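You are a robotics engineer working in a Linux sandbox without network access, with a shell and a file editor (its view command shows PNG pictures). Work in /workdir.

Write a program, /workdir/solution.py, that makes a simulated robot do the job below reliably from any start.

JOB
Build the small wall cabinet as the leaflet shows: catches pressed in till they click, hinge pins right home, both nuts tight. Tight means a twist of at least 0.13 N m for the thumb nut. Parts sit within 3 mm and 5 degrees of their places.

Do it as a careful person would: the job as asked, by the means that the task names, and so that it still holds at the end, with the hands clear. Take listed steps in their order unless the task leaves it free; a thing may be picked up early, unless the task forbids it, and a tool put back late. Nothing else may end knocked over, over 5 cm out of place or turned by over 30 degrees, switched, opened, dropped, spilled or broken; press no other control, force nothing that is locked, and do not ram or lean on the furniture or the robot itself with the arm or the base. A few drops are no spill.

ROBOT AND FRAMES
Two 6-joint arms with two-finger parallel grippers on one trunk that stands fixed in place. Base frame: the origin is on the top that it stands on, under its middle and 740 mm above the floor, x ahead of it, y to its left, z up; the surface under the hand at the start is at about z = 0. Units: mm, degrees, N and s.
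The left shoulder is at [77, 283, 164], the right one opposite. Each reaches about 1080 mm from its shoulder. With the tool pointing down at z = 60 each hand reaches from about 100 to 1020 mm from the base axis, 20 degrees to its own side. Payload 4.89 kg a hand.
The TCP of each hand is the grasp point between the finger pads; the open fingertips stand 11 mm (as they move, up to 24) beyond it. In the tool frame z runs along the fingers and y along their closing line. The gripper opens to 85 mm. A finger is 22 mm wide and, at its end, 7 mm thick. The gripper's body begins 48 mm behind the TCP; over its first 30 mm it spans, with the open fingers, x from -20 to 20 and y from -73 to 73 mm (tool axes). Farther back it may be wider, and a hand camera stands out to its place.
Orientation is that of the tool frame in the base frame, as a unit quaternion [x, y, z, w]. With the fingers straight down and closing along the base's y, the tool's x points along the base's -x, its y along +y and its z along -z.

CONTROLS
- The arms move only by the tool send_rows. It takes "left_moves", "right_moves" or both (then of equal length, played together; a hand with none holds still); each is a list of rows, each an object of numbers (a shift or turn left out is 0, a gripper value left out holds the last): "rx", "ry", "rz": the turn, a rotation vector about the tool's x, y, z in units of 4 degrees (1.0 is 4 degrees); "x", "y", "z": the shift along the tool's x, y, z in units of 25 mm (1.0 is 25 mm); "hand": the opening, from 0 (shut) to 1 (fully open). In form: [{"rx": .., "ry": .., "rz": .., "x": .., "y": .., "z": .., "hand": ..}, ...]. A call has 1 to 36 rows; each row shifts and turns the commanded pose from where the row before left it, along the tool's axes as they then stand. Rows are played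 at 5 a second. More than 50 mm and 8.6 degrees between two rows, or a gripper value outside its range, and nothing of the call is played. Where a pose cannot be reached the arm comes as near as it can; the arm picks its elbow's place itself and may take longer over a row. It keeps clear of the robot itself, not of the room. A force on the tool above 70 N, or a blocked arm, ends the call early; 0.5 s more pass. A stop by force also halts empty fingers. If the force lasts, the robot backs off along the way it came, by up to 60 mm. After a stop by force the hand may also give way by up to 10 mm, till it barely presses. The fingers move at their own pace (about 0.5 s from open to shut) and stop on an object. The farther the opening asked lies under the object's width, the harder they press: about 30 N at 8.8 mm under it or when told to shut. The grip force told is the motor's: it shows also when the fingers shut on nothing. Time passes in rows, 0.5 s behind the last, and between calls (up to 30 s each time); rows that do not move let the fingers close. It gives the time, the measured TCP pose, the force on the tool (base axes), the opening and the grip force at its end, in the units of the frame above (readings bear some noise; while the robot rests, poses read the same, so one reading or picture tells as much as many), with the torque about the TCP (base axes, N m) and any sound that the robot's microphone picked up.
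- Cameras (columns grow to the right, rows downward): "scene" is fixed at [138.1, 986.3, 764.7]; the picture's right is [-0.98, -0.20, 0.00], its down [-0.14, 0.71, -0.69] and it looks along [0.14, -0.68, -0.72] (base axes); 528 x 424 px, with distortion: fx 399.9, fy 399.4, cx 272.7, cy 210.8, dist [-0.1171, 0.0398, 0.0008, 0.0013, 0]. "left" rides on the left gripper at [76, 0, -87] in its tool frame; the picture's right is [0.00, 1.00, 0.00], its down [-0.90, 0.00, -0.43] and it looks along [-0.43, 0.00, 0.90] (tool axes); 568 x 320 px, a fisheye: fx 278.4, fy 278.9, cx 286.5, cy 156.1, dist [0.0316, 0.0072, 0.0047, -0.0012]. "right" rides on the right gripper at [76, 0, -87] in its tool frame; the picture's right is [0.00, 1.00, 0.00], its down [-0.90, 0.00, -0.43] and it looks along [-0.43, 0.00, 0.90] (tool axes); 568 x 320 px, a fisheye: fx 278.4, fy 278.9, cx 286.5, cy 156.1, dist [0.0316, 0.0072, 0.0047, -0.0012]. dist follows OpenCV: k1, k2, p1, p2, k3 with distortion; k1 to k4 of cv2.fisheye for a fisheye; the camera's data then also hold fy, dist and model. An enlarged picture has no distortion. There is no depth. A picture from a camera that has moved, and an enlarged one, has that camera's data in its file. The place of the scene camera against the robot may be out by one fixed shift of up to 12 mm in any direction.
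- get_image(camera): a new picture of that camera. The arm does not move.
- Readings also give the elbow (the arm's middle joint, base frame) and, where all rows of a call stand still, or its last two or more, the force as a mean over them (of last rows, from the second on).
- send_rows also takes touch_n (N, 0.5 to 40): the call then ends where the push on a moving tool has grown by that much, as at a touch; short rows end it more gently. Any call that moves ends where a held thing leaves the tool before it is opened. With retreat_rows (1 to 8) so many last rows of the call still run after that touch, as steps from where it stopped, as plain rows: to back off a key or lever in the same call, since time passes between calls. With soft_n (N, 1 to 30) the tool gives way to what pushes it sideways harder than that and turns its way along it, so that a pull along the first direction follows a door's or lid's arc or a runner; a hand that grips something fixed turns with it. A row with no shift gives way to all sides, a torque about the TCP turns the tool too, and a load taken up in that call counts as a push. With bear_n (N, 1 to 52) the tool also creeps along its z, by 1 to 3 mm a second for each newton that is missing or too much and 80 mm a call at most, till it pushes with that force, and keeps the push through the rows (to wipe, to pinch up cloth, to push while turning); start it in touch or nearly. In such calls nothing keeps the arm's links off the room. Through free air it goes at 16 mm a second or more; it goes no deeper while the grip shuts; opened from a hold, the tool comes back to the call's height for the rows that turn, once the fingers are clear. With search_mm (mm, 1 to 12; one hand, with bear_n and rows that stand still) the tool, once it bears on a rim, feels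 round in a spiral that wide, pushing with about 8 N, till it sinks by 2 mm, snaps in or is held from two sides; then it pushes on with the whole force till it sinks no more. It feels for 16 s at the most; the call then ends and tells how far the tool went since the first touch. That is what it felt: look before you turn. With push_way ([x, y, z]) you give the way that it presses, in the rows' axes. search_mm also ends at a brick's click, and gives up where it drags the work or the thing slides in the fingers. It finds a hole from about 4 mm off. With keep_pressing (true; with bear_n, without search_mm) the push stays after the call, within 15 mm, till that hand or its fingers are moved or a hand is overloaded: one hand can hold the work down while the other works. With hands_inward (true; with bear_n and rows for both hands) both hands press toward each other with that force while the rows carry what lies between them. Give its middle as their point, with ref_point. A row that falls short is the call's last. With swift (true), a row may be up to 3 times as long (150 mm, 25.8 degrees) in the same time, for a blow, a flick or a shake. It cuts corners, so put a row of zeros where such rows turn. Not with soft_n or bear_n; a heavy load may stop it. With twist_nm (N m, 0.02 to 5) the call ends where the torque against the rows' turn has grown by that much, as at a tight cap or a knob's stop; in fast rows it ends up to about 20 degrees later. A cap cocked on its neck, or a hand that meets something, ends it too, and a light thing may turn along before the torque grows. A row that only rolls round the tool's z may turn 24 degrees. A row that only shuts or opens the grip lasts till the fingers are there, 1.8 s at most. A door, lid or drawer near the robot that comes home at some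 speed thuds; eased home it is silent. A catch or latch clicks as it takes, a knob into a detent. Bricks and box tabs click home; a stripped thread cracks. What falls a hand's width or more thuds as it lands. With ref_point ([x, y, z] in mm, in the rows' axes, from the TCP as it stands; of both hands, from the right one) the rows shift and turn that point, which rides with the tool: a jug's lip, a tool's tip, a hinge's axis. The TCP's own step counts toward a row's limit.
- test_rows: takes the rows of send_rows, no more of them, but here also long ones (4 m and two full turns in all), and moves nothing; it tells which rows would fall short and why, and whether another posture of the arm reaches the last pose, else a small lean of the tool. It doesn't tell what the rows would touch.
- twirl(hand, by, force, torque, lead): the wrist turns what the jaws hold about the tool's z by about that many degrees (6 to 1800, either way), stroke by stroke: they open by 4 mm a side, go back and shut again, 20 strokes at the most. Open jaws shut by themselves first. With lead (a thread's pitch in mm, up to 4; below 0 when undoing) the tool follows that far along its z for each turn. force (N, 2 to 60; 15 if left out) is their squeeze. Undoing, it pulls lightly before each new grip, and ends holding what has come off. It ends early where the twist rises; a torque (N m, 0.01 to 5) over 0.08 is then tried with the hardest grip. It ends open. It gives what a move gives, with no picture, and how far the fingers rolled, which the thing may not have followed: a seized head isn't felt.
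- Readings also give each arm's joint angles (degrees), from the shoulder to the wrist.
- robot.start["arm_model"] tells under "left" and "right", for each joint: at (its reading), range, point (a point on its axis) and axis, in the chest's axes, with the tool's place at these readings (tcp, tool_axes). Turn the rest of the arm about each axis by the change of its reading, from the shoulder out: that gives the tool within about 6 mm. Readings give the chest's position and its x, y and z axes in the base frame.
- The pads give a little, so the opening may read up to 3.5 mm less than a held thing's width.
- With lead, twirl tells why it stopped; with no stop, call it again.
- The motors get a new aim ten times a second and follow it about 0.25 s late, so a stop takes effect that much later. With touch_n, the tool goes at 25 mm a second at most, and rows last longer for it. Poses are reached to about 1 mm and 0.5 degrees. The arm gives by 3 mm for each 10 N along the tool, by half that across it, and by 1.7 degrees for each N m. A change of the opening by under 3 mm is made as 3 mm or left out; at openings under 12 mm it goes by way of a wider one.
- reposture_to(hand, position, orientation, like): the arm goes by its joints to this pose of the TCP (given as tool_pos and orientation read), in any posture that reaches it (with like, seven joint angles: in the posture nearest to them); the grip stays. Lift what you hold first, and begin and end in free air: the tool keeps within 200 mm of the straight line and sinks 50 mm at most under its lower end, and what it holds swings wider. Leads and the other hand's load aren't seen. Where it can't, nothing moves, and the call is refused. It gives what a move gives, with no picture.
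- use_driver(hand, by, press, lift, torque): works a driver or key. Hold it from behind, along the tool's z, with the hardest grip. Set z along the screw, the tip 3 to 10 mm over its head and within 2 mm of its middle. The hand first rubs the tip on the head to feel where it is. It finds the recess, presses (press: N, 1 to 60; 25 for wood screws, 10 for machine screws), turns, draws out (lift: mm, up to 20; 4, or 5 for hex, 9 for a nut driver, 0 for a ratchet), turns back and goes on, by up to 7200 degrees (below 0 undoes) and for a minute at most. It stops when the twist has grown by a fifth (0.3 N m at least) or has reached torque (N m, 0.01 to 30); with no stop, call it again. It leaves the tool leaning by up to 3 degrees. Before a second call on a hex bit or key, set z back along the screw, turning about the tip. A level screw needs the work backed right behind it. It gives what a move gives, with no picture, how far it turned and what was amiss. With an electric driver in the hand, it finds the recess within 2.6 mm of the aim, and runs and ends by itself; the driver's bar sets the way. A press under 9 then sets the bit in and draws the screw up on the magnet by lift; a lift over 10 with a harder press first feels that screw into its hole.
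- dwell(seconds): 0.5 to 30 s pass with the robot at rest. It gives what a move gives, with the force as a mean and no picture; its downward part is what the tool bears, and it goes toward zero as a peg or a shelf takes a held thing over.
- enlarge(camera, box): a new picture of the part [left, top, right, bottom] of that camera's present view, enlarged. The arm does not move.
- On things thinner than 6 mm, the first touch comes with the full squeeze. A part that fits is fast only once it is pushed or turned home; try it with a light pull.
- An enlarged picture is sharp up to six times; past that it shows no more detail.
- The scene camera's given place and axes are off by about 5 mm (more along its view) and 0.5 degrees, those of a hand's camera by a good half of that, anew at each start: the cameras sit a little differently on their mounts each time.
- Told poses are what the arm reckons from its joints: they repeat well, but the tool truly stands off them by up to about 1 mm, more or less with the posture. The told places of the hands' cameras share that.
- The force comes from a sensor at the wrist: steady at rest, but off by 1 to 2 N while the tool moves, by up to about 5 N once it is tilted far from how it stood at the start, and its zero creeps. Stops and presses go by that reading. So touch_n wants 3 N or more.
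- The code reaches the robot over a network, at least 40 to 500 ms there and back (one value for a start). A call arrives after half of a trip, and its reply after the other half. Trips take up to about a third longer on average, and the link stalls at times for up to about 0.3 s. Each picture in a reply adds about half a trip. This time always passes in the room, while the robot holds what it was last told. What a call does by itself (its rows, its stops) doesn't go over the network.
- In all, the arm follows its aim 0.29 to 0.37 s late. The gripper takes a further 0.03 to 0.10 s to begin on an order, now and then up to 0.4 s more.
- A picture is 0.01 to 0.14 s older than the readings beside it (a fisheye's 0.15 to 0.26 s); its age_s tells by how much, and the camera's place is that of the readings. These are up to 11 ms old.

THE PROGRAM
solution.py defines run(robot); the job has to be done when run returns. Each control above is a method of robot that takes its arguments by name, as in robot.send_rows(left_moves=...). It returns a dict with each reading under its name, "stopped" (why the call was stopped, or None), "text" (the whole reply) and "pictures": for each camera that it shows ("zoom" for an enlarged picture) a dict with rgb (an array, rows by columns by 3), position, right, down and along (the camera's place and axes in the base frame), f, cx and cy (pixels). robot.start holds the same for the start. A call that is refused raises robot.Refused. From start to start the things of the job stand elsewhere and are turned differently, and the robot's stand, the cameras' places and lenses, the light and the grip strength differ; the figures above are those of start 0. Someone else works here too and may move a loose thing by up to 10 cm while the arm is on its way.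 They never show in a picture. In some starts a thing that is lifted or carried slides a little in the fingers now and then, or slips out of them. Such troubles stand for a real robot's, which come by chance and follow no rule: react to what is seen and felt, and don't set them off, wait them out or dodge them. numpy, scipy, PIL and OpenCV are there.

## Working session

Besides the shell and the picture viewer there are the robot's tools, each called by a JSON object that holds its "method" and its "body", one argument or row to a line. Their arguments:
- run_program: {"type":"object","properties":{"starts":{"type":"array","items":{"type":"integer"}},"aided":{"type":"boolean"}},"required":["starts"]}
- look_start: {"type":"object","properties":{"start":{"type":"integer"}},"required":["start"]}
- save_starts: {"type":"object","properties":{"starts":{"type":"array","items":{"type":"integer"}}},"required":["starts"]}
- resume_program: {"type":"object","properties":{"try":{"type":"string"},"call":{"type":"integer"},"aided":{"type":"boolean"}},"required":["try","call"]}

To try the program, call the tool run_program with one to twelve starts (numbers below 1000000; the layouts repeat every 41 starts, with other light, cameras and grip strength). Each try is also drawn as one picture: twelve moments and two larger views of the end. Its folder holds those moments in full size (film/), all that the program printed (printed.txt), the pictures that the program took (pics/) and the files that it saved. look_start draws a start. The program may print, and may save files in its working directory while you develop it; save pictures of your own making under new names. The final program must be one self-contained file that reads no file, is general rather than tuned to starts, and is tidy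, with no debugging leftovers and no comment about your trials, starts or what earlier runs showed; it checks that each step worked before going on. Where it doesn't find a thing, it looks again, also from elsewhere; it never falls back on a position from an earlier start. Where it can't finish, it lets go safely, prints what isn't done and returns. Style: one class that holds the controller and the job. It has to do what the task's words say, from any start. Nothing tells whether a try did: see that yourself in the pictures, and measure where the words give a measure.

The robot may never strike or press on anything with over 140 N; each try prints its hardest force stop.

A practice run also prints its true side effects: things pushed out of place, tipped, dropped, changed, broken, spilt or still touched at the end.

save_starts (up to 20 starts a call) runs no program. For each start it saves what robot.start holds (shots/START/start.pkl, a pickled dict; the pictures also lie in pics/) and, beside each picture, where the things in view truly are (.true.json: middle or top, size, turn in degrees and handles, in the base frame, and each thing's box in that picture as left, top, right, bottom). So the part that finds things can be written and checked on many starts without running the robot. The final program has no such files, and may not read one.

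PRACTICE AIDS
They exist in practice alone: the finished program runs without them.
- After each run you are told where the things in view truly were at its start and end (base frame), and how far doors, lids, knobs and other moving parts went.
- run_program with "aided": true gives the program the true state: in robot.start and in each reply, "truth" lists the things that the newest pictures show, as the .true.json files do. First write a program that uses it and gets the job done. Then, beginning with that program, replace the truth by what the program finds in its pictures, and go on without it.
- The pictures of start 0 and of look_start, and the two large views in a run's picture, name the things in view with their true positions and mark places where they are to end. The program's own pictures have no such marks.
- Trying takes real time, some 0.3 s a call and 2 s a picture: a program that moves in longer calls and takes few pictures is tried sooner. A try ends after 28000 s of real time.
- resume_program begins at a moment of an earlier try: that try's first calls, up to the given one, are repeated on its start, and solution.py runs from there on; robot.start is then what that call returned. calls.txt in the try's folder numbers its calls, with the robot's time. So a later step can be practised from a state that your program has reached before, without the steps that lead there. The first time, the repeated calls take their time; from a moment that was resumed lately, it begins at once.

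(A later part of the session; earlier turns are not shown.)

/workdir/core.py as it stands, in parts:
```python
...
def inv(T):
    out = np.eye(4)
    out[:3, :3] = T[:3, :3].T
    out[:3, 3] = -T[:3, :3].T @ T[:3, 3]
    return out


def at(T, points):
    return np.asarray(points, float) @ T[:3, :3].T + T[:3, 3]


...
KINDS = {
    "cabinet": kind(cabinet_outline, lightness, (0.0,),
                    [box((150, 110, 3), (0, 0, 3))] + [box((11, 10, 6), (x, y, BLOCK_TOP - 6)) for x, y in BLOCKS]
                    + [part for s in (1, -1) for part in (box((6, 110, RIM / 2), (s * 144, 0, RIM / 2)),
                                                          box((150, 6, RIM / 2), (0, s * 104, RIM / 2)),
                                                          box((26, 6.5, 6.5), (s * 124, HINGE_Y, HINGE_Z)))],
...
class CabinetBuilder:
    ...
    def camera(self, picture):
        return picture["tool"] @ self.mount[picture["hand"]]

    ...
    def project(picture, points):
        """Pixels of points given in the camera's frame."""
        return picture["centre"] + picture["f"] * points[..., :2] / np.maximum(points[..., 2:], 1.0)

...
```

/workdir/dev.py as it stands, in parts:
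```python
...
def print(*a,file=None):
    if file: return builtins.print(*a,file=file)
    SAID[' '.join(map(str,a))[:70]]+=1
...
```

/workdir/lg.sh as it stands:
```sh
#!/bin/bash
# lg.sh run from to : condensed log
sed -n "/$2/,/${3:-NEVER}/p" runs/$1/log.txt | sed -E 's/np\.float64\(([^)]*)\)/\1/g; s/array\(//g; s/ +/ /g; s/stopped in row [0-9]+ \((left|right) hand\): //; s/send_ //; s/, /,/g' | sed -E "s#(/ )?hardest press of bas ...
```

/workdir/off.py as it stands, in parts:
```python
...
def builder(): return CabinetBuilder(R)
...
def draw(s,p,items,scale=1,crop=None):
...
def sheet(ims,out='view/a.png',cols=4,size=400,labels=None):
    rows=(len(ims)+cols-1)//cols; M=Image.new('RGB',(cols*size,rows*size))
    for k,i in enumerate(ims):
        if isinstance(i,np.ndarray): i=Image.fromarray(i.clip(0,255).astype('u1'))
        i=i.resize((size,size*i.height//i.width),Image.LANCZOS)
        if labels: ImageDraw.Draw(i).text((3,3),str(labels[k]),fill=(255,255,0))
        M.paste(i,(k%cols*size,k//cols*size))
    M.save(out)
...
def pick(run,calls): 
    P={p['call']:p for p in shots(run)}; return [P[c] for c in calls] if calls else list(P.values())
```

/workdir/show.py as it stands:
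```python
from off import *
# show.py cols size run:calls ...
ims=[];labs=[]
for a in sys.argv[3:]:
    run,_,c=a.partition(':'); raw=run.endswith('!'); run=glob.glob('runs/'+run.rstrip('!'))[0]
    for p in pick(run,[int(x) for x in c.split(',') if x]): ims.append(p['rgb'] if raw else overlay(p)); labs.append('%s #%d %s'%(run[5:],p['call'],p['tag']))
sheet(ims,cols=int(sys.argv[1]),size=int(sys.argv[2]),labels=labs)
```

```bash
cd /workdir; for r in 246 263 275; do grep -B12 "^[A-Za-z]*Error" runs/033_start$r/log.txt | tail -9 | cut -c1-200; done; W=230 ./lg.sh 033_start263 "== catch 1" "== catch 2" | head -40
```

```text
== catch 1 at call 54,115 s,cpu 83
#56 pick standing catch right 853 lean 0 at [-3. 0. 24.]
#57 standing catch examine [(3.2,0.42,[214.5,154. ,12.5]),0.0,0.0)]
#62 grip 13.7 [-0.1 0.3 0.6] [0.22 0.23 0.39]
#65 INJECT standing catch 5
 #66 135s r [488.0,94.9,140.0] F [-0.1,0.5,-0.1] T [-0.09,-0.03,0.01] w 19.6 | heard: thud
#67 LOST standing catch [487.9 94.9 139.9]
#68 SETBACK catch 1 the standing catch slipped out of the fingers
#85 dropped? upturned catch 0.66 [622. 181. 82.] lying catch 0.61 [420. 128. 22.] lying catch 0.59 [529. 59. 79.] lying catch 0.58 [422. 124. 13.] upturned catch 0.57 [528. 58. 78.] upturned catch 0.57 [527. 58. 79.]
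#87 pick upturned catch left 774 lean 50 at [15. 0. 14.]
#88 upturned catch examine freely 0.33 [619.4 181.3 84.5] [-2.3 0.1 2.3] [0. 0. 0.]
#88 SETBACK catch 1 the upturned catch was not where it had been seen
#103 dropped? upturned catch 0.50 [532. 59. 86.] upturned catch 0.46 [532. 58. 77.] upturned catch 0.45 [621. 181. 83.] upturned catch 0.45 [533. 54. 69.] lying catch 0.44 [534. 61. 83.] lying catch 0.44 [533. 61. 84.]
#115 dropped? lying catch 0.64 [423. 128. 21.] upturned catch 0.62 [625. 263. 80.] upturned catch 0.61 [624. 262. 81.] lying catch 0.60 [425. 127. 22.] lying catch 0.56 [423. 124. 15.] upturned catch 0.42 [640. 280. 7.]
#120 pick lying catch right 882 lean 0 at [ 4. -0. 18.]
#121 lying catch examine freely 0.4 [423.3 128.3 20.8] [-0.1 0.3 -0.2] [0. 0. 0.1]
#121 SETBACK catch 1 the lying catch was not where it had been seen
#138 dropped? standing catch 0.68 [345. -6. 7.] upturned catch 0.63 [353. 63. 18.] upturned catch 0.63 [353. 63. 18.] upturned catch 0.63 [353. 63. 19.] upturned catch 0.63 [353. 63. 15.] upturned catch 0.58 [535. 58. 80.]
#138 SETBACK catch 1 no hand can bring the standing catch
#138 SETBACK catch 1 no hand can bring the standing catch
#138 SETBACK catch 1 no hand can bring the standing catch
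#138 SETBACK catch 1 no hand can bring the standing catch
#138 SETBACK catch 1 no hand can bring the standing catch
#138 SETBACK catch 1 no hand can bring the standing catch
#138 SETBACK catch 1 no hand can bring the standing catch
Traceback (most recent call last):
 File "solution.py",line 2199,in play
 try: s.run()
 ~~~~~^^
 File "solution.py",line 2136,in run
 if not self.attempt(label,step,arguments):
 ~~~~~~~~~~~~^^^^^^^^^^^^^^^^^^^^^^^^
 File "solution.py",line 2190,in attempt
 s.tag=label; s.call('dwell',seconds=0.5); s.save(label)
 ~~~~~~^^^^^^^
 File "solution.py",line 2181,in save
 pickle.dump(d,open('state_%s.pkl'%tag.replace(' ','_'),'wb')); log('== %s at call %d,%.0f s,cpu %.0f'%(tag,s.ncall,s.state['clock'],time.process_time()))
 ~~~~~~~~~~~^^^^^^^^^^^^^^^^^^^^^^^^^^^^^^^^^^^^^^^^^^^^^^^^^^
_pickle.PicklingError: Can't pickle <function greenness at 0x7f316ddd0f40>: import of module '<run_path>' failed
```

```bash
cd /workdir; W=200 ./lg.sh 033_start260 "== door" "SETBACK" | head -40; echo; W=200 ./lg.sh 033_start257 "== door" "SETBACK" | head -40
```

```text
== door at call 65,141 s,cpu 83
#67 pick door left 887 lean 0 at [-48. 90. 38.]
#68 door examine [(2.0,0.71,[365.1,527.7,30.1]),177.0,0.0)]
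#73 grip 5.5 [-0.4 0. 0.1] [0.15 0.28 0.06]
#76 held door 0.94 [-0.14 0.02 0.15] [0.34 0.19 0.18]
#79 cabinet 0.76 0.96 [339.67 102.22 1.06] 179.3
#82 held door 0.93 [-0.12 0.05 0.15] [ 0.06 -0.02 0.3 ]
#88 relief -0.16 [ 0.4 0. -3.3] [-0.39 -0.24 -0.02]
 #89 193s l touch_n=5 [386.5,12.3,125.7] F [-0.6,0.7,-2.3] T [-0.07,-0.14,-0.01] w 5.5 | touch; 
#89 short 1.83 [-0.6 0.7 -2.3] [-0.07 -0.14 -0.01]
#94 cabinet 0.43 0.43 [332.81 102.07 1.81] -176.11
#94 cabinet 0.5 0.43 [332.81 102.15 1.86] -176.1
#97 cabinet 0.53 0.51 [332.93 101.84 1.99] -176.29
#97 cabinet 0.54 0.52 [332.93 101.83 2. ] -176.29
#97 SETBACK door the cabinet was not found

== door at call 54,133 s,cpu 81
#59 pick door left 882 lean 0 at [-48. 90. 38.]
#60 door examine [(2.5,0.8,[416.4,641.8,29.4]),167.0,0.0)]
#66 grip 5.7 [-0.4 1.7 1. ] [-0.49 -0.03 -0.1 ]
#69 held door 0.94 [-0.16 0.25 -0.62] [0.96 0.11 0.22]
#73 cabinet 0.75 0.97 [419.39 231.26 -1.54] -91.31
#76 held door 0.92 [ 0.02 0.06 -0.04] [ 0.38 -0.68 4.97]
#78 held door 0.94 [ 0.05 0.14 -0.05] [ 0.03 -0.07 0.29]
#88 relief -0.3 [ 0.1 -0.5 -2.6] [ 0.28 -0.35 -0.01]
#90 held door 0.96 [-0.02 0.15 -0.1 ] [-0.56 1.11 5.85]
#92 held door 0.96 [ 0.03 0.11 -0.01] [0.03 0. 0.12]
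#98 relief -0.16 [ 0.3 0.2 -2.3] [ 0.21 -0.28 0.01]
 #99 261s l touch_n=5 [510.5,277.7,125.3] F [0.3,0.4,-2.4] T [0.01,0.06,-0.01] w 5.2 | touch; 
#99 short 2.75 [ 0.3 0.4 -2.4] [ 0.01 0.06 -0.01]
#104 cabinet 0.49 0.52 [422.77 222.48 -0.98] -88.09
#104 cabinet 0.48 0.53 [422.77 222.53 -0.97] -88.09
#107 cabinet 0.54 0.66 [422.93 223.23 -0.77] -88.11
#107 cabinet 0.57 0.65 [422.93 223.33 -0.76] -88.11
#107 SETBACK door the cabinet was not found
```

```bash
cd /workdir; for r in runs/02[6-9]_* runs/03*; do grep -h "relief\|  lies\|  short.*\[.*\[.*\]$" $r/log.txt 2>/dev/null | grep -A1 "relief" | grep -v "^--" | sed "s/^/${r#runs/} /" | tr -s ' ' | cut -c1-120; done; python3 show.py 3 600 033_start260:82,94 033_start257:76,90,92,104
```

```text
026_start83 #79 relief 0.03 [ 0.2 0. -3.5] [ 0.17 -0.33 0. ]
026_start83 #80 short 0.22 [ 0.3 -0.2 -2.1] [ 0.08 -0.19 -0.02]
026_start87 #89 relief -0.46 [-0.3 0. -1.6] [ 0.45 -0.08 0.01]
026_start87 #99 relief -0.08 [-0.1 -0.1 -3.8] [ 0.47 -0.23 0.01]
026_start87 #100 short 0.13 [ 0.3 -0.6 -1.8] [0.44 0.05 0.02]
026_start91 #79 relief 0.05 [ 0.6 0.5 -4.1] [-0.3 -0.24 0. ]
026_start91 #80 short -0.42 [ 0. 0.7 -2.4] [-0.25 -0.32 0.04]
026_start96 #90 relief 0.09 [ 0.2 0. -4.1] [-0.31 -0.23 0.02]
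026_start96 #91 short 0.54 [ 0.5 -0.3 -2.9] [-0.29 -0.23 -0.01]
028_start125 #262 relief -0.12 [ 0.9 -0.6 -4.4] [ 0.25 -0.36 0. ]
028_start125 #263 short 0.6 [ 0.3 0.8 -2.4] [-0.08 -0.27 -0.06]
028_start128 #344 relief -0.06 [ 0.7 1.1 -3.7] [ 0.35 -0.01 -0.02]
028_start128 #345 short 0.02 [ 1.1 -0.1 -3.3] [ 0.48 -0.11 -0.03]
028_start131 #337 relief 0.06 [ 0.4 -0.5 -3.7] [ 0.25 -0.31 -0.01]
028_start131 #338 short -0.2 [ 0.7 -0.5 -2.6] [ 0.31 -0.29 0.01]
028_start134 #375 relief 0.04 [-1.1 0.5 -4.2] [ 0.19 -0.51 0.02]
028_start134 #376 short -0.08 [-1.4 0.8 -2.6] [-0.05 -0.57 0. ]
028_start140 #405 relief 0.02 [-0.3 0. -3.7] [ 0.19 -0.4 -0.01]
028_start140 #406 short -2.8 [ 0. 0.2 -2. ] [ 0.03 -0.25 -0.03]
028_start145 #451 relief 0.05 [-0.1 -0.2 -3.8] [-0.18 -0.35 0.04]
028_start145 #452 short -0.68 [-0.2 0.1 -2.7] [-0.08 -0.36 0.07]
031_start169 #258 relief -0.2 [-1. -0.3 -4.2] [ 0.42 -0.25 0. ]
031_start169 #268 relief -0.33 [-1.2 1.3 -3.7] [ 0.37 -0.36 -0.01]
031_start169 #284 relief 0.0 [-0.4 0.4 -4.6] [ 0.33 -0.36 -0.01]
031_start169 #285 short 0.45 [-0.1 -1.3 -2.4] [ 0.49 -0.05 0.04]
031_start173 #177 relief -0.52 [-0.2 -0.5 -1.6] [-0.18 -0.44 0. ]
031_start173 #186 relief -0.12 [ 0.3 -0.5 -4.4] [-0.2 -0.48 -0.02]
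031_start173 #187 short -0.47 [-0.1 -0.2 -2.6] [-0.03 -0.27 0.01]
031_start178 #194 relief 0.03 [-0.2 -0.5 -4.2] [-0.28 -0.26 0.01]
031_start178 #195 short -0.09 [-0.4 -0.1 -3.4] [-0.23 -0.1 -0.03]
031_start186 #200 relief 0.02 [ 0.1 0.1 -4.2] [-0.14 -0.41 0.01]
031_start186 #201 short -1.0 [-0.1 0.2 -3.2] [-0.01 -0.36 0.07]
031_start193 #257 relief -0.07 [-0.2 0. -4.3] [0.47 0.18 0. ]
031_start193 #258 short -0.59 [ 0. -0.1 -2.3] [ 0.36 0.09 -0.03]
032_start216 #225 relief -0.07 [-0.2 1.1 -3.7] [ 0.01 -0.48 -0.01]
032_start216 #226 short -1.37 [ 0. 1.4 -2.1] [-0.04 -0.19 0. ]
033_start248 #115 relief -0.03 [ 0.3 1.1 -4.7] [ 0.16 -0.36 0. ]
033_start248 #116 short -0.02 [-0.1 0.6 -3.9] [ 0.03 -0.32 -0.04]
033_start251 #93 relief 0.07 [-0.5 -0.1 -4.2] [ 0.32 -0.26 0.01]
033_start251 #94 short 0.28 [-0.8 0.5 -1. ] [ 0.32 -0.04 0.05]
033_start257 #88 relief -0.3 [ 0.1 -0.5 -2.6] [ 0.28 -0.35 -0.01]
033_start257 #98 relief -0.16 [ 0.3 0.2 -2.3] [ 0.21 -0.28 0.01]
033_start257 #99 short 2.75 [ 0.3 0.4 -2.4] [ 0.01 0.06 -0.01]
033_start260 #88 relief -0.16 [ 0.4 0. -3.3] [-0.39 -0.24 -0.02]
033_start260 #89 short 1.83 [-0.6 0.7 -2.3] [-0.07 -0.14 -0.01]
033_start261 #80 relief 0.02 [-0.3 -0.6 -4. ] [-0.19 -0.43 -0.02]
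033_start261 #81 short -0.68 [ 0.7 0. -2. ] [-0.16 -0.27 0.01]
033_start275 #92 relief 0.0 [ 0.3 -0.4 -3.6] [0.44 0.16 0.03]
033_start275 #93 short -0.65 [ 0.4 -0.8 -2.1] [ 0.41 0.21 -0.01]
```

View /workdir/view/a.png

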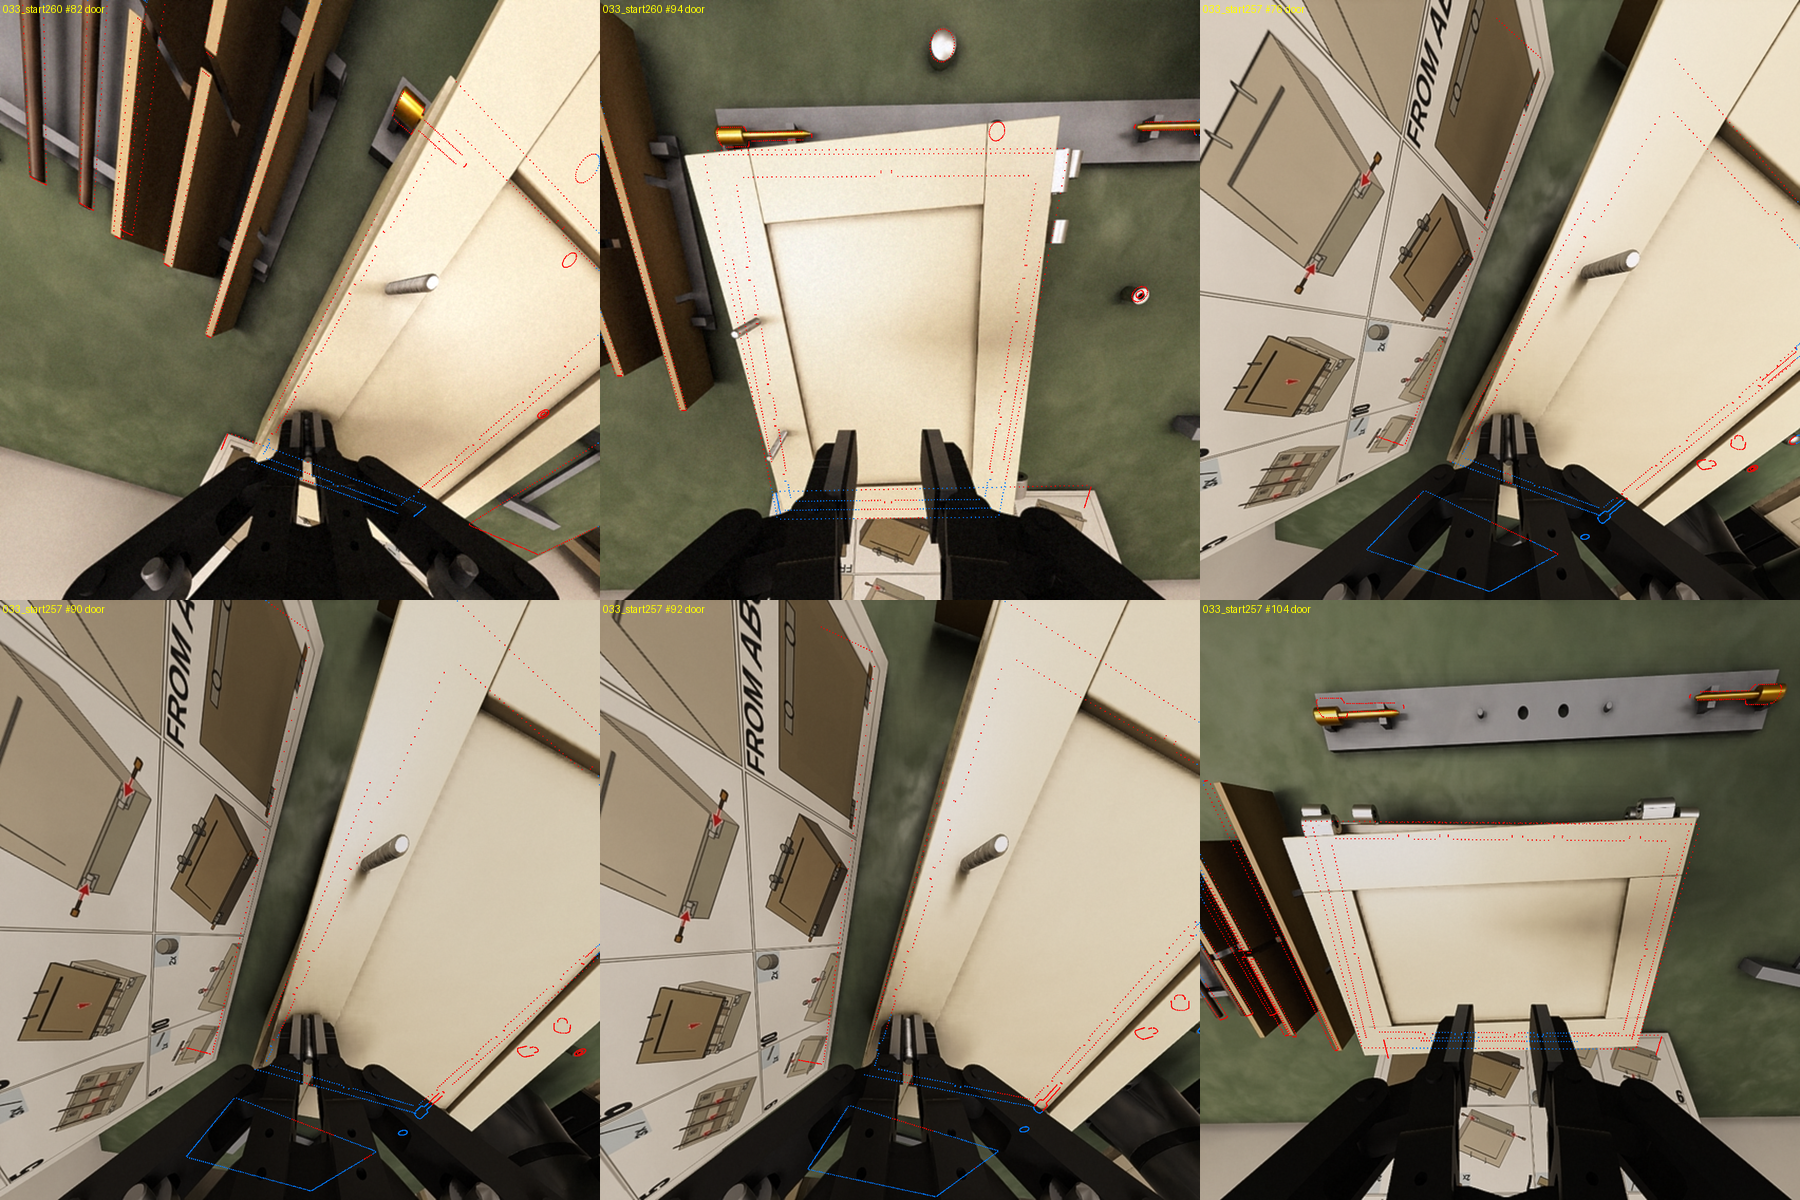

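```bash
cd /workdir; ls runs/033_start263/p*.pkl | xargs -n1 basename | tr '\n' ' '; python3 - <<'EOF'
from off import *
P=pick('runs/033_start263',None)
ims=[];labs=[]
for p in P:
    if 68<p['call']<122:
        s=builder(); s.mount[p['hand']]=p['mount']
        u,v=s.project(p,at(inv(s.camera(p)),np.array([421,125,16.])))
        if p['call'] in (71,73,75,121) or 1:
            if 20<u<548 and 20<v<548: ims.append(Image.fromarray(p['rgb'].astype('u1')).crop((u-40,v-40,u+40,v+40))); labs.append(p['call'])
ims+= [p['rgb'] for p in P if p['call'] in (88,121)]; labs+=[88,121]
sheet(ims,cols=5,size=330,labels=labs)
EOF
```

```text
p006.pkl p009.pkl p012.pkl p015.pkl p020.pkl p023.pkl p026.pkl p029.pkl p034.pkl p037.pkl p040.pkl p046.pkl p049.pkl p052.pkl p057.pkl p073.pkl p076.pkl p079.pkl p082.pkl p085.pkl p088.pkl p091.pkl p094.pkl p097.pkl p100.pkl p103.pkl p106.pkl p109.pkl p112.pkl p115.pkl p121.pkl p126.pkl p129.pkl p132.pkl p135.pkl p138.pkl 
```

View /workdir/view/a.png

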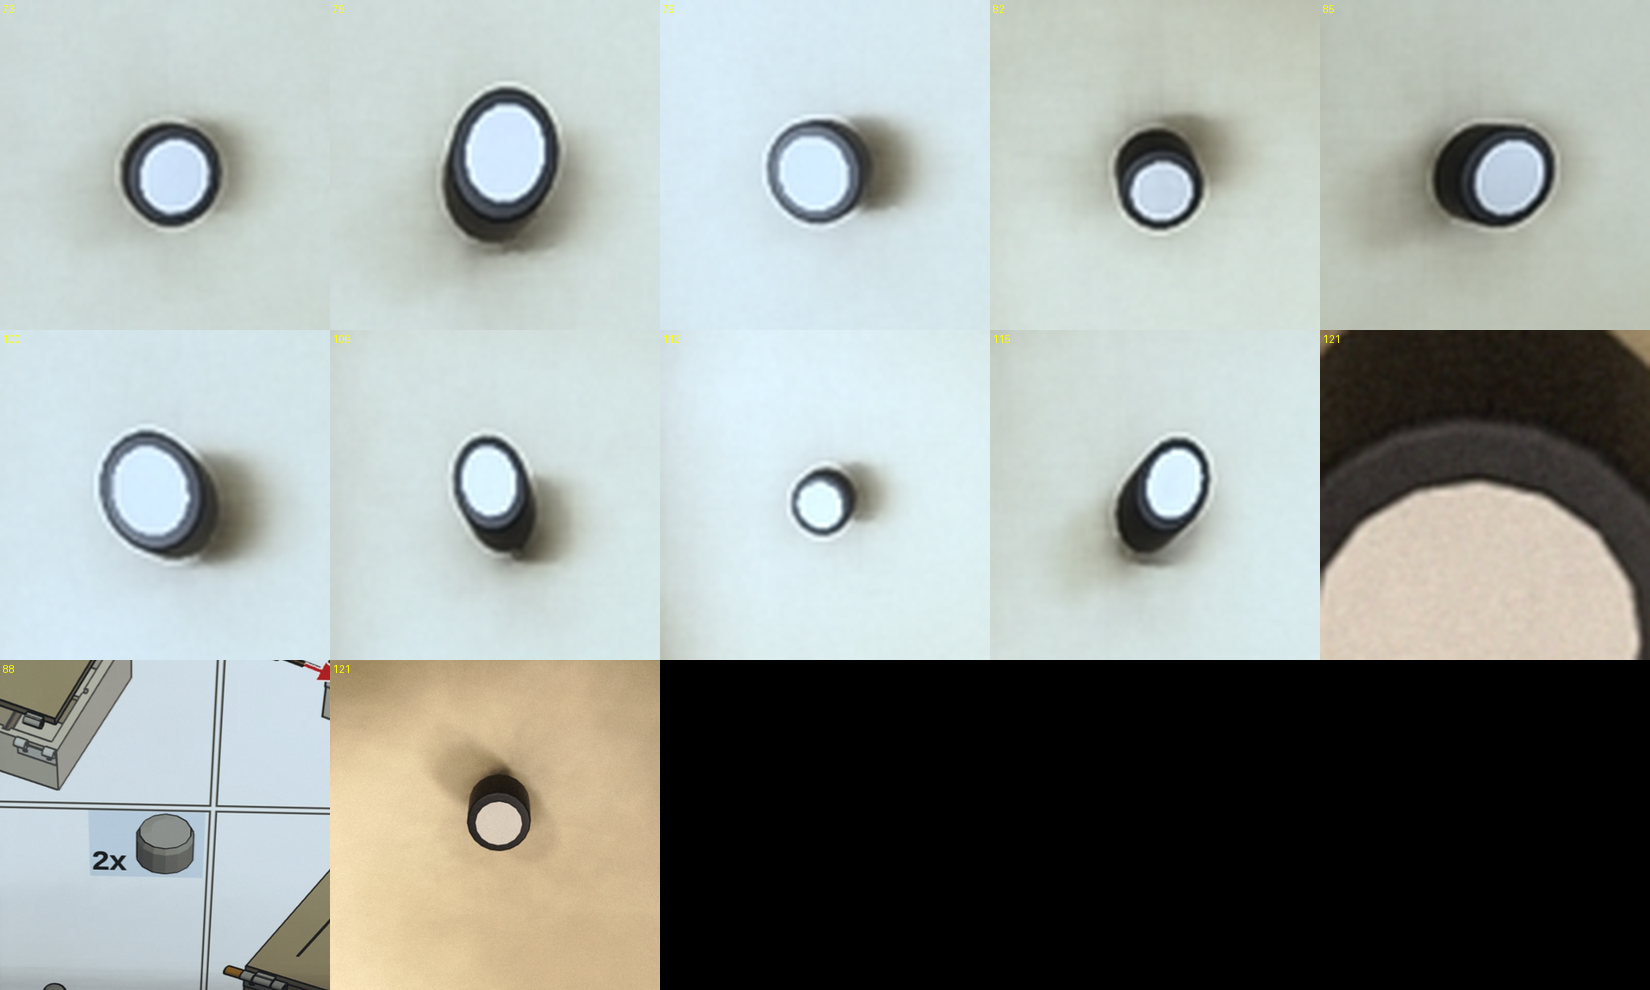

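```bash
cd /workdir; W=170 ./lg.sh 033_start253 "== catch 1" "== shelf 1" | grep -v "cabinet 0\|held\|touch_n=[68] " | head -60; W=170 ./lg.sh 033_start249 "== catch 2" "SETBACK" | head
```

```text
== catch 1 at call 53,137 s,cpu 84
#57 pick lying catch left 798 lean 50 at [18. 0. 18.]
#58 lying catch examine [(3.6,0.82,[124.2,190.7,6.9]),-75.6,0.0)]
#64 grip 14.0 [2. 0.8 5.3] [-0.11 0.01 -0.2 ]
#67 INJECT lying catch 12
#69 LOST lying catch [ 180.3 -156.6 83.1]
#70 SETBACK catch 1 the lying catch slipped out of the fingers
#87 dropped? upturned catch 0.80 [ 167. -145. 11.] upturned catch 0.80 [ 167. -145. 11.] upturned catch 0.80 [ 167. -145. 11.] upturned catch 0.80 [ 167. -145. 11.] uptur
#89 pick upturned catch left 798 lean 50 at [15. 0. 14.]
#90 upturned catch examine [(0.4,0.68,[ 167.3,-145.4,10.5]),0.0,0.0)]
#95 grip 13.6 [0.9 1.6 2.1] [ 0.16 -0.02 0.24]
#105 down -0.81
#112 pick lying catch right 798 lean 50 at [18. 0. 18.]
#113 lying catch examine [(3.4,0.68,[116.3,101.8,6.9]),49.1,0.0)]
 #115 295s r [144.0,132.8,45.9] F [0.8,-2.7,3.0] T [0.45,-0.13,-0.27] w 25.2 | right hand out of reach,approached as far as the arm can: row 2 (row 2: the arm would meet 
 #116 297s r [144.0,132.9,45.9] F [0.7,-2.4,2.9] T [0.43,-0.16,-0.23] w 25.2 | right hand out of reach,approached as far as the arm can: row 2 (row 2: the arm would meet 
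 #117 298s r [144.0,132.9,45.9] F [0.8,-2.7,2.8] T [0.44,-0.12,-0.26] w 25.2 | right hand out of reach,approached as far as the arm can: row 1 (row 1: the arm would meet 
 #118 299s r [144.0,132.9,45.9] F [1.0,-2.4,3.0] T [0.43,-0.13,-0.25] w 25.2 | right hand out of reach,approached as far as the arm can: row 1 (row 1: the arm would meet 
 #119 301s r [144.0,132.9,45.9] F [1.1,-2.6,2.9] T [0.44,-0.11,-0.27] w 25.2 | right hand out of reach,approached as far as the arm can: row 1 (row 1: the arm would meet 
 #120 302s r [144.0,132.9,45.9] F [0.9,-2.6,3.0] T [0.45,-0.13,-0.26] w 25.2 | right hand out of reach,approached as far as the arm can: row 1 (row 1: the arm would meet 
#121 grip 25.2 [ 0.9 -2.6 3.4] [ 1.63 -0.17 -3.99]
 #123 307s r [139.7,128.4,41.3] F [0.0,-2.1,2.9] T [0.4,-0.22,-0.15] w 25.2 | right hand out of reach,approached as far as the arm can: row 1 (row 1: the arm would meet t
#124 lying catch examine [(0.6,0.72,[115.7,101.8,6.8]),49.2,0.0)]
#124 SETBACK catch 1 the grip missed the lying catch
#128 pick lying catch right 712 lean 50 at [18. 0. 18.]
#129 lying catch examine [(0.8,0.65,[116.3,102.2,6.9]),48.9,0.0)]
#138 grip 14.0 [ 0.6 -2. 2.9] [-0.13 0.08 0.49]
 #151 373s r touch_n=3.5 [179.8,-157.0,29.5] F [0.3,-1.5,2.1] T [0.32,0.06,-0.03] w 14.0 | touch; 
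#151 down 1.77
#158 pick standing catch left 870 lean 0 at [-3. 0. 24.]
#159 standing catch examine [(1.5,0.53,[ 179.1,-173. ,10.5]),-89.9,0.0)]
#164 grip 14.0 [0.4 0.4 0.1] [-0.16 -0.11 0.09]
 #179 444s l bear_n=12 search_mm=3.5 [530.6,51.5,97.2] F [0.3,0.1,1.0] T [-0.04,0.01,0.01] w 14.0 | the left tool went since the first touch: [-0.2,-0.4,-6.9] / heard: sn
#179 short 7.8 [ 0.63 -0.28 -0.7 ]
== catch 2 at call 182,449 s,cpu 99
#184 pick lying catch left 887 lean 0 at [ 3. 0. 18.]
#185 lying catch examine [(1.8,0.61,[281.7,-0.2,7. ]),0.1,0.0)]
#190 grip 13.6 [-0.2 0.5 0.6] [ 0.46 -0.07 0.64]
 #200 516s l touch_n=3.5 [181.6,-102.2,24.7] F [-0.3,0.1,0.8] T [-0.03,-0.06,0.02] w 13.2 | touch; 
#200 down -0.04
#206 pick lying catch left 790 lean 50 at [18. 0. 18.]
#207 lying catch examine [(0.5,0.8,[ 180.3,-100.1,6.9]),-60.0,0.0)]
#211 grip 26.0 [ 0.3 -1.1 4.9] [ 0.53 0.09 -17.33]
#214 lying catch examine [(0.2,0.82,[ 180.5,-100. ,6.9]),-60.0,0.0)]
#214 SETBACK catch 2 the grip missed the lying catch
#219 pick lying catch right 720 lean 50 at [18. 0. 18.]
#220 lying catch examine [(0.4,0.83,[ 180.6,-100.4,6.9]),-60.0,0.0)]
#225 grip 23.6 [-0.3 -1.1 1.6] [ -0.07 -0.4 -13.56]
#228 lying catch examine [(0.2,0.85,[ 180.5,-100.2,6.8]),-60.0,0.0)]
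#228 SETBACK catch 2 the grip missed the lying catch
#233 pick lying catch left 710 lean 50 at [18. 0. 18.]
#234 lying catch examine [(0.2,0.8,[ 180.3,-100. ,6.9]),-60.1,0.0)]
#239 grip 13.6 [1.1 0.5 4.3] [-0.14 0.13 0.35]
 #247 640s l touch_n=3.5 [130.1,-157.3,29.7] F [-2.2,-3.9,-3.8] T [0.05,-0.26,0.19] w 13.6 | touch; 
#247 down 1.86
#251 pick standing catch left 870 lean 0 at [-3. 0. 24.]
#252 standing catch examine [(0.3,0.53,[ 130.3,-174.7,10.5]),-90.1,0.0)]
#257 grip 13.6 [-0.1 0. 0.4] [0.27 0.36 0.69]
#267 short 5.78 [ 0.56 -0.14 -5.78]
== shelf 1 at call 270,689 s,cpu 133
== catch 2 at call 77,168 s,cpu 88
 #81 test right hand would fall short: row 20 (row 20: the arm would meet the other arm; short by 95.0 mm and 0.0 degrees; another posture of the arm reaches the last pos
#84 pick lying catch right 733 lean 50 at [18. 0. 18.]
#85 lying catch examine [(1.4,0.73,[218.3,146.8,6.9]),107.9,0.0)]
 #86 193s r touch_n=8 [202.3,236.6,86.7] F [-0.7,0.1,-0.4] T [-0.11,-0.05,0.13] w 25.5 | right hand out of reach,approached as far as the arm can: row 1 (row 1: the arm w
 #87 194s r [202.2,236.6,86.7] F [-0.8,0.1,-0.4] T [-0.11,-0.05,0.14] w 25.5 | right hand out of reach,approached as far as the arm can: row 1 (row 1: the arm would meet 
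 #88 195s r [202.2,236.6,86.7] F [-0.8,0.1,-0.2] T [-0.1,-0.04,0.13] w 25.5 | right hand out of reach,approached as far as the arm can: row 1 (row 1: the arm would meet t
 #89 196s r [202.2,236.6,86.7] F [-0.8,0.0,-0.5] T [-0.11,-0.05,0.12] w 25.5 | right hand out of reach,approached as far as the arm can: row 1 (row 1: the arm would meet 
 #90 197s r [202.2,236.6,86.7] F [-0.7,0.0,-0.4] T [-0.11,-0.04,0.13] w 25.5 | right hand out of reach,approached as far as the arm can: row 1 (row 1: the arm would meet 
 #91 198s r [202.2,236.6,86.7] F [-0.6,0.0,-0.5] T [-0.12,-0.03,0.11] w 25.5 | right hand out of reach,approached as far as the arm can: row 1 (row 1: the arm would meet 
```

```bash
cd /workdir; grep -h "^  #\(20[7-9]\|21[0-2]\|22[0-6]\) " runs/033_start253/log.txt | cut -c1-330; grep -h "^  #\(115\) " runs/033_start253/log.txt | cut -c100-400;  grep -h "^  #\(86\) " runs/033_start249/log.txt | cut -c100-400; sed -n '/^20[89]\|^21[01]\|^22[2-5]/p' runs/033_start253/calls.txt | cut -c1-200;  python3 show.py 3 560 033_start253:207,220,234
```

```text
  #208 534s send_ l touch_n=8 [199.8, -133.6, 42.8] F [1.6, -0.3, 4.4] T [-0.44, -0.07, 0.16] w 26.0 | 
  #211 540s send_ l touch_n=6 [195.6, -126.4, 36.4] F [0.3, -1.1, 4.9] T [-0.41, -0.19, 0.0] w 26.0 | stopped in row 5 (left hand): touch; 
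  #221 571s send_ r touch_n=8 [200.1, -134.2, 43.1] F [0.3, -0.3, 0.9] T [-0.05, -0.07, 0.02] w 23.6 | 
  #225 579s send_ r touch_n=6 [194.2, -124.8, 33.5] F [-0.3, -1.1, 1.6] T [-0.01, -0.15, -0.04] w 23.6 | stopped in row 5 (right hand): touch; 
hand out of reach, approached as far as the arm can: row 2 (row 2: the arm would meet the other arm; short by 4.0 mm and 1.0 degrees)
 | right hand out of reach, approached as far as the arm can: row 1 (row 1: the arm would meet the other arm; short by 12.0 mm and 1.0 degrees)
208 533.5 s send_rows
209 535.6 s send_rows
210 537.7 s send_rows
211 539.6 s send_rows
222 572.7 s send_rows
223 574.8 s send_rows
224 576.9 s send_rows
225 579.0 s send_rows
```

View /workdir/view/a.png

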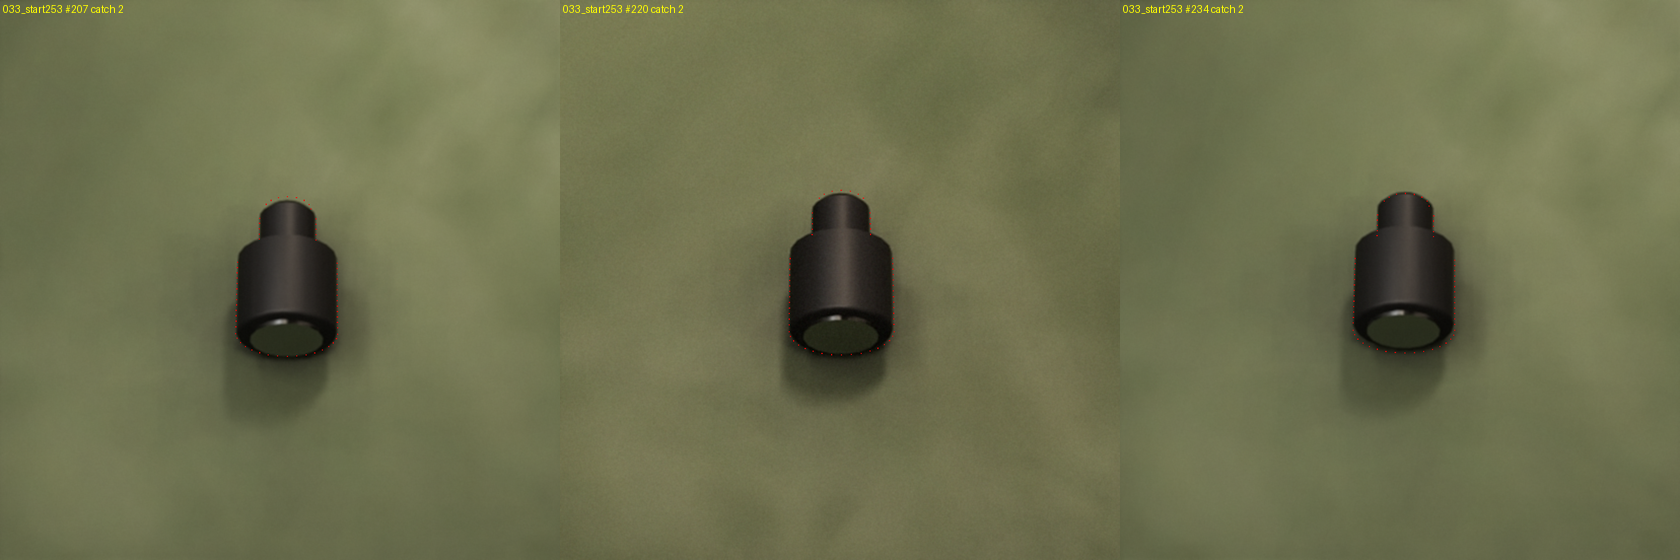

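```bash
cd /workdir; W=200 ./lg.sh 033_start249 "== shelf 2" "no hand" | grep -v "cabinet 0" | head -20; echo; W=200 ./lg.sh 033_start253 "== shelf 1" "no hand" | head -20; echo;  W=200 ./lg.sh 033_start266 "== shelf 1" "Traceback" | head -40; echo; W=200 ./lg.sh 033_start258 "== divider" "== rail 1" | grep -v "true\|slots\|cabinet 0" | head -40
```

```text
== shelf 2 at call 220,478 s,cpu 118
#224 pick shelf right 888 lean 0 at [-0. 0. 38.]
#225 shelf examine [(5.2,1.0,[ 401.6,-309. ,41.6]),173.6,0.0)]
#231 grip 5.9 [0.4 0.3 0.9] [ 0.35 0.15 -0.11]
#234 INJECT shelf 5
 #235 511s r [392.5,-100.8,185.1] F [0.3,-0.3,-0.1] T [0.03,0.03,0.01] w 10.8 | heard: thud
#236 LOST shelf [ 392.5 -100.9 185.1]
#237 SETBACK shelf 2 the shelf slipped out of the fingers
#254 dropped? shelf 0.60 [ 412. -239. 39.] fallen shelf 0.44 [ 415. -255. 44.] fallen shelf 0.42 [ 405. -272. 51.] shelf 0.41 [ 396. -224. 76.] shelf 0.40 [ 352. -136. 152.] shelf 0.38 [455. -54. 105.
#254 SETBACK shelf 2 no hand can bring the shelf

== shelf 1 at call 270,689 s,cpu 133
#272 pick shelf left 887 lean 0 at [-0. 0. 38.]
#273 shelf examine [(1.0,1.0,[ 382.2,-141.2,41.9]),160.5,0.0)]
#278 grip 6.0 [-0.1 -0.3 0.8] [ 0.15 -0. 0.69]
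#281 INJECT shelf 2
#283 LOST shelf [428.8 13.2 183.6]
#284 SETBACK shelf 1 the shelf slipped out of the fingers
#299 dropped? fallen shelf 0.87 [462. -76. 7.] fallen shelf 0.87 [462. -76. 7.] fallen shelf 0.87 [462. -76. 7.] fallen shelf 0.87 [462. -76. 7.] fallen shelf 0.87 [462. -76. 7.] fallen shelf 0.55 [ 5
#299 SETBACK shelf 1 no hand can take the fallen shelf

== shelf 1 at call 249,514 s,cpu 161
#251 pick shelf left 888 lean 0 at [-0. 0. 38.]
#252 shelf examine [(5.3,1.0,[ 442.9,-131.4,42.1]),9.1,0.0)]
#259 grip 6.0 [-0.1 -0.6 0.2] [0.06 0.52 0.48]
#262 INJECT shelf 7
#264 LOST shelf [434.4 179. 185.2]
#265 SETBACK shelf 1 the shelf slipped out of the fingers
#280 dropped? fallen shelf 0.56 [473. 122. 42.] fallen shelf 0.53 [476. 127. 37.] fallen shelf 0.52 [476. 127. 37.] fallen shelf 0.52 [563. 122. 102.] shelf 0.38 [341. 117. 86.] shelf 0.33 [365. 307. 
#285 pick fallen shelf right 823 lean 18 at [68. 8. 1.]
#286 fallen shelf examine freely 0.69 [467.9 127.5 55.8] [-5.1 5.5 14.2] [ 6.4 3. -8.7]
 #291 618s r touch_n=6 [401.1,133.6,37.2] F [0.7,-0.1,1.6] T [0.03,0.15,0.01] w 83.2 | touch; 
#291 grip 83.2 [ 0.7 -0.1 1.6] [-0.12 -0.51 -5.89]
#294 fallen shelf examine freely 0.78 [468.1 127.5 55.5] [ 0.1 -0. -0.3] [ 0.3 -0. 0.3]
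#294 SETBACK shelf 1 the grip missed the fallen shelf
#298 pick fallen shelf left 818 lean 27 at [-94. 13. -0.]
#299 fallen shelf examine freely 0.82 [467.8 127.5 55.9] [-0.3 0. 0.4] [-0.5 -0. -0.2]
#304 grip 72.0 [-0.7 -0.4 1.1] [-0.26 0.08 0.08]
#313 handed 0.06 [-0.01 0.4 0. ]
 #318 695s r touch_n=6 [340.8,-38.5,319.4] F [-0.4,1.1,0.5] T [-0.15,-0.06,-0.04] w 30.5 | touch; 
#319 grip 0.0 [0.3 2. 0.3] [ -0.07 -0.74 -15.13]
#330 handed 0.06 [-0.02 -0.4 0. ]
 #334 730s r touch_n=6 [359.9,-33.8,319.6] F [0.8,1.8,0.5] T [-0.24,0.01,0.16] w 30.0 | touch; 
#335 grip 0.0 [0.7 2.6 0.4] [ -0.58 -0.06 -15.04]
#344 handed 0.08 [ 0.06 -1.37 0. ]
 #348 758s r touch_n=6 [359.5,-32.3,318.2] F [0.4,2.0,0.5] T [-0.22,-0.01,0.14] w 30.0 | touch; 
#349 grip 0.0 [3.2 0.8 1.9] [ -0.13 -0.1 -14.51]
#358 handed 0.19 [ 0.01 -3.27 0. ]
#363 grip 6.0 [1.7 2. 0.3] [0.27 0.03 0.05]
#370 cabinet 0.84 0.96 [420.13 199.52 -0.24] -73.44
#374 rim 0.1 [ 0.31 0.08 -76.36]
 #375 819s r touch_n=5 [406.6,243.1,83.3] F [0.1,1.3,0.6] T [-0.15,0.07,0.02] w 6.0 | touch; 
#375 short 1.36 [ 0.55 -0.37 -1.36]
#375 true -0.54
#376 true -0.36
#377 true -0.1
Traceback (most recent call last):

== divider at call 228,531 s,cpu 133
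#252 pick divider right 888 lean 0 at [-0. 0. 31.]
#253 divider examine [(3.4,1.0,[ 333.8,-159.7,35.2]),20.4,0.0)]
#258 grip 5.9 [0.3 0.1 1.2] [ 0.36 0.34 -0.17]
#261 INJECT divider 7
#263 LOST divider [411.6 82.6 171.5]
#264 SETBACK divider the divider slipped out of the fingers
#285 dropped? fallen divider 0.79 [377. 42. 89.] fallen divider 0.77 [377. 42. 92.] fallen divider 0.77 [377. 42. 92.] fallen divider 0.77 [377. 42. 92.] fallen divider 0.77 [377. 42. 92.] fallen divi
#289 pick fallen divider right 883 lean 2 at [82. -9. 1.]
#290 fallen divider examine freely 0.81 [377.1 41.7 88.8] [ 0. 0. -0.1] [-0.3 0. 0. ]
#296 grip 58.1 [ 0.1 -0.2 1.3] [ 0.09 -0.39 -0.16]
#303 handed 0.62 [-1.23 0.25 0. ]
#308 grip 5.9 [-3.1 0.3 1.4] [ 0.05 -0.02 -0.16]
#319 rim 0.1 [ -0.4 0.15 -76.49]
 #320 755s l touch_n=5 [414.3,117.6,122.7] F [-0.6,0.2,0.1] T [-0.16,-0.09,0.0] w 5.9 | touch; 
#320 short 53.59 [ 0.6 0.08 -53.59]
 #323 765s l touch_n=5 [414.1,116.9,121.6] F [0.1,0.7,0.1] T [-0.23,-0.07,-0.01] w 5.9 | touch; 
#323 short 52.49 [ -0.09 -0.14 -52.49]
 #326 774s l touch_n=5 [414.2,116.5,121.2] F [0.0,0.8,0.2] T [-0.23,-0.08,-0.02] w 5.9 | touch; 
#326 short 52.09 [ -0.49 -0.05 -52.09]
 #329 784s l touch_n=5 [414.6,116.4,120.7] F [-0.9,0.1,0.2] T [-0.21,-0.18,-0.02] w 5.9 | touch; 
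#329 short 51.59 [ -0.6 0.35 -51.59]
 #332 795s l touch_n=5 [414.1,116.7,111.3] F [-0.6,1.1,0.5] T [-0.14,-0.09,0.0] w 5.9 | touch; 
#332 short 42.19 [ -0.29 -0.14 -42.19]
 #339 812s l touch_n=3.5 [334.0,-159.8,76.3] F [-1.2,0.7,0.2] T [-0.12,-0.17,0.0] w 5.9 | touch; 
#340 down 0.77
#342 SETBACK divider the divider did not go in
#378 pick divider right 888 lean 0 at [-0. 0. 31.]
#379 divider examine [(3.0,1.0,[ 337.6,-158.8,35.1]),20.4,0.0)]
#384 grip 5.9 [-0.5 -0.4 1.6] [-0.3 0.41 0.14]
#393 rim 0.1 [ 0.76 -0.22 -77.03]
#394 short -0.17 [ 0.2 -0.03 0.17]
== rail 1 at call 397,928 s,cpu 268
```

```bash
cd /workdir; python3 - <<'EOF'
from off import *
ims=[];labs=[]
for run,calls in (('033_start266',(299,313,358)),('033_start258',(303,)),('033_start249',None),('033_start253',None)):
    P=pick('runs/'+run,calls)
    if calls is None: P=[p for p in P if p['call']>(237 if '249' in run else 284)][:2]
    for p in P:
        s=builder(); s.mount[p['hand']]=p['mount']; st=pickle
        it=[(pose,KINDS[n].outline) for n,pose,seat,ih,held in p['things'] if 'fallen' in n]
        if calls and p['call']>300:
            print(p['call'],[ih[:3,3] for n,pose,seat,ih,held in p['things'] if 'fallen' in n])
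        ims.append(draw(s,p,it)); labs.append(run+str(p['call']))
sheet(ims,cols=4,size=460,labels=labs)
EOF
```

```text
313 [array([94.32, -0.  , 12.09])]
358 [array([94.32, -0.  , 12.09])]
303 [array([81.91, -0.  ,  9.47])]
```

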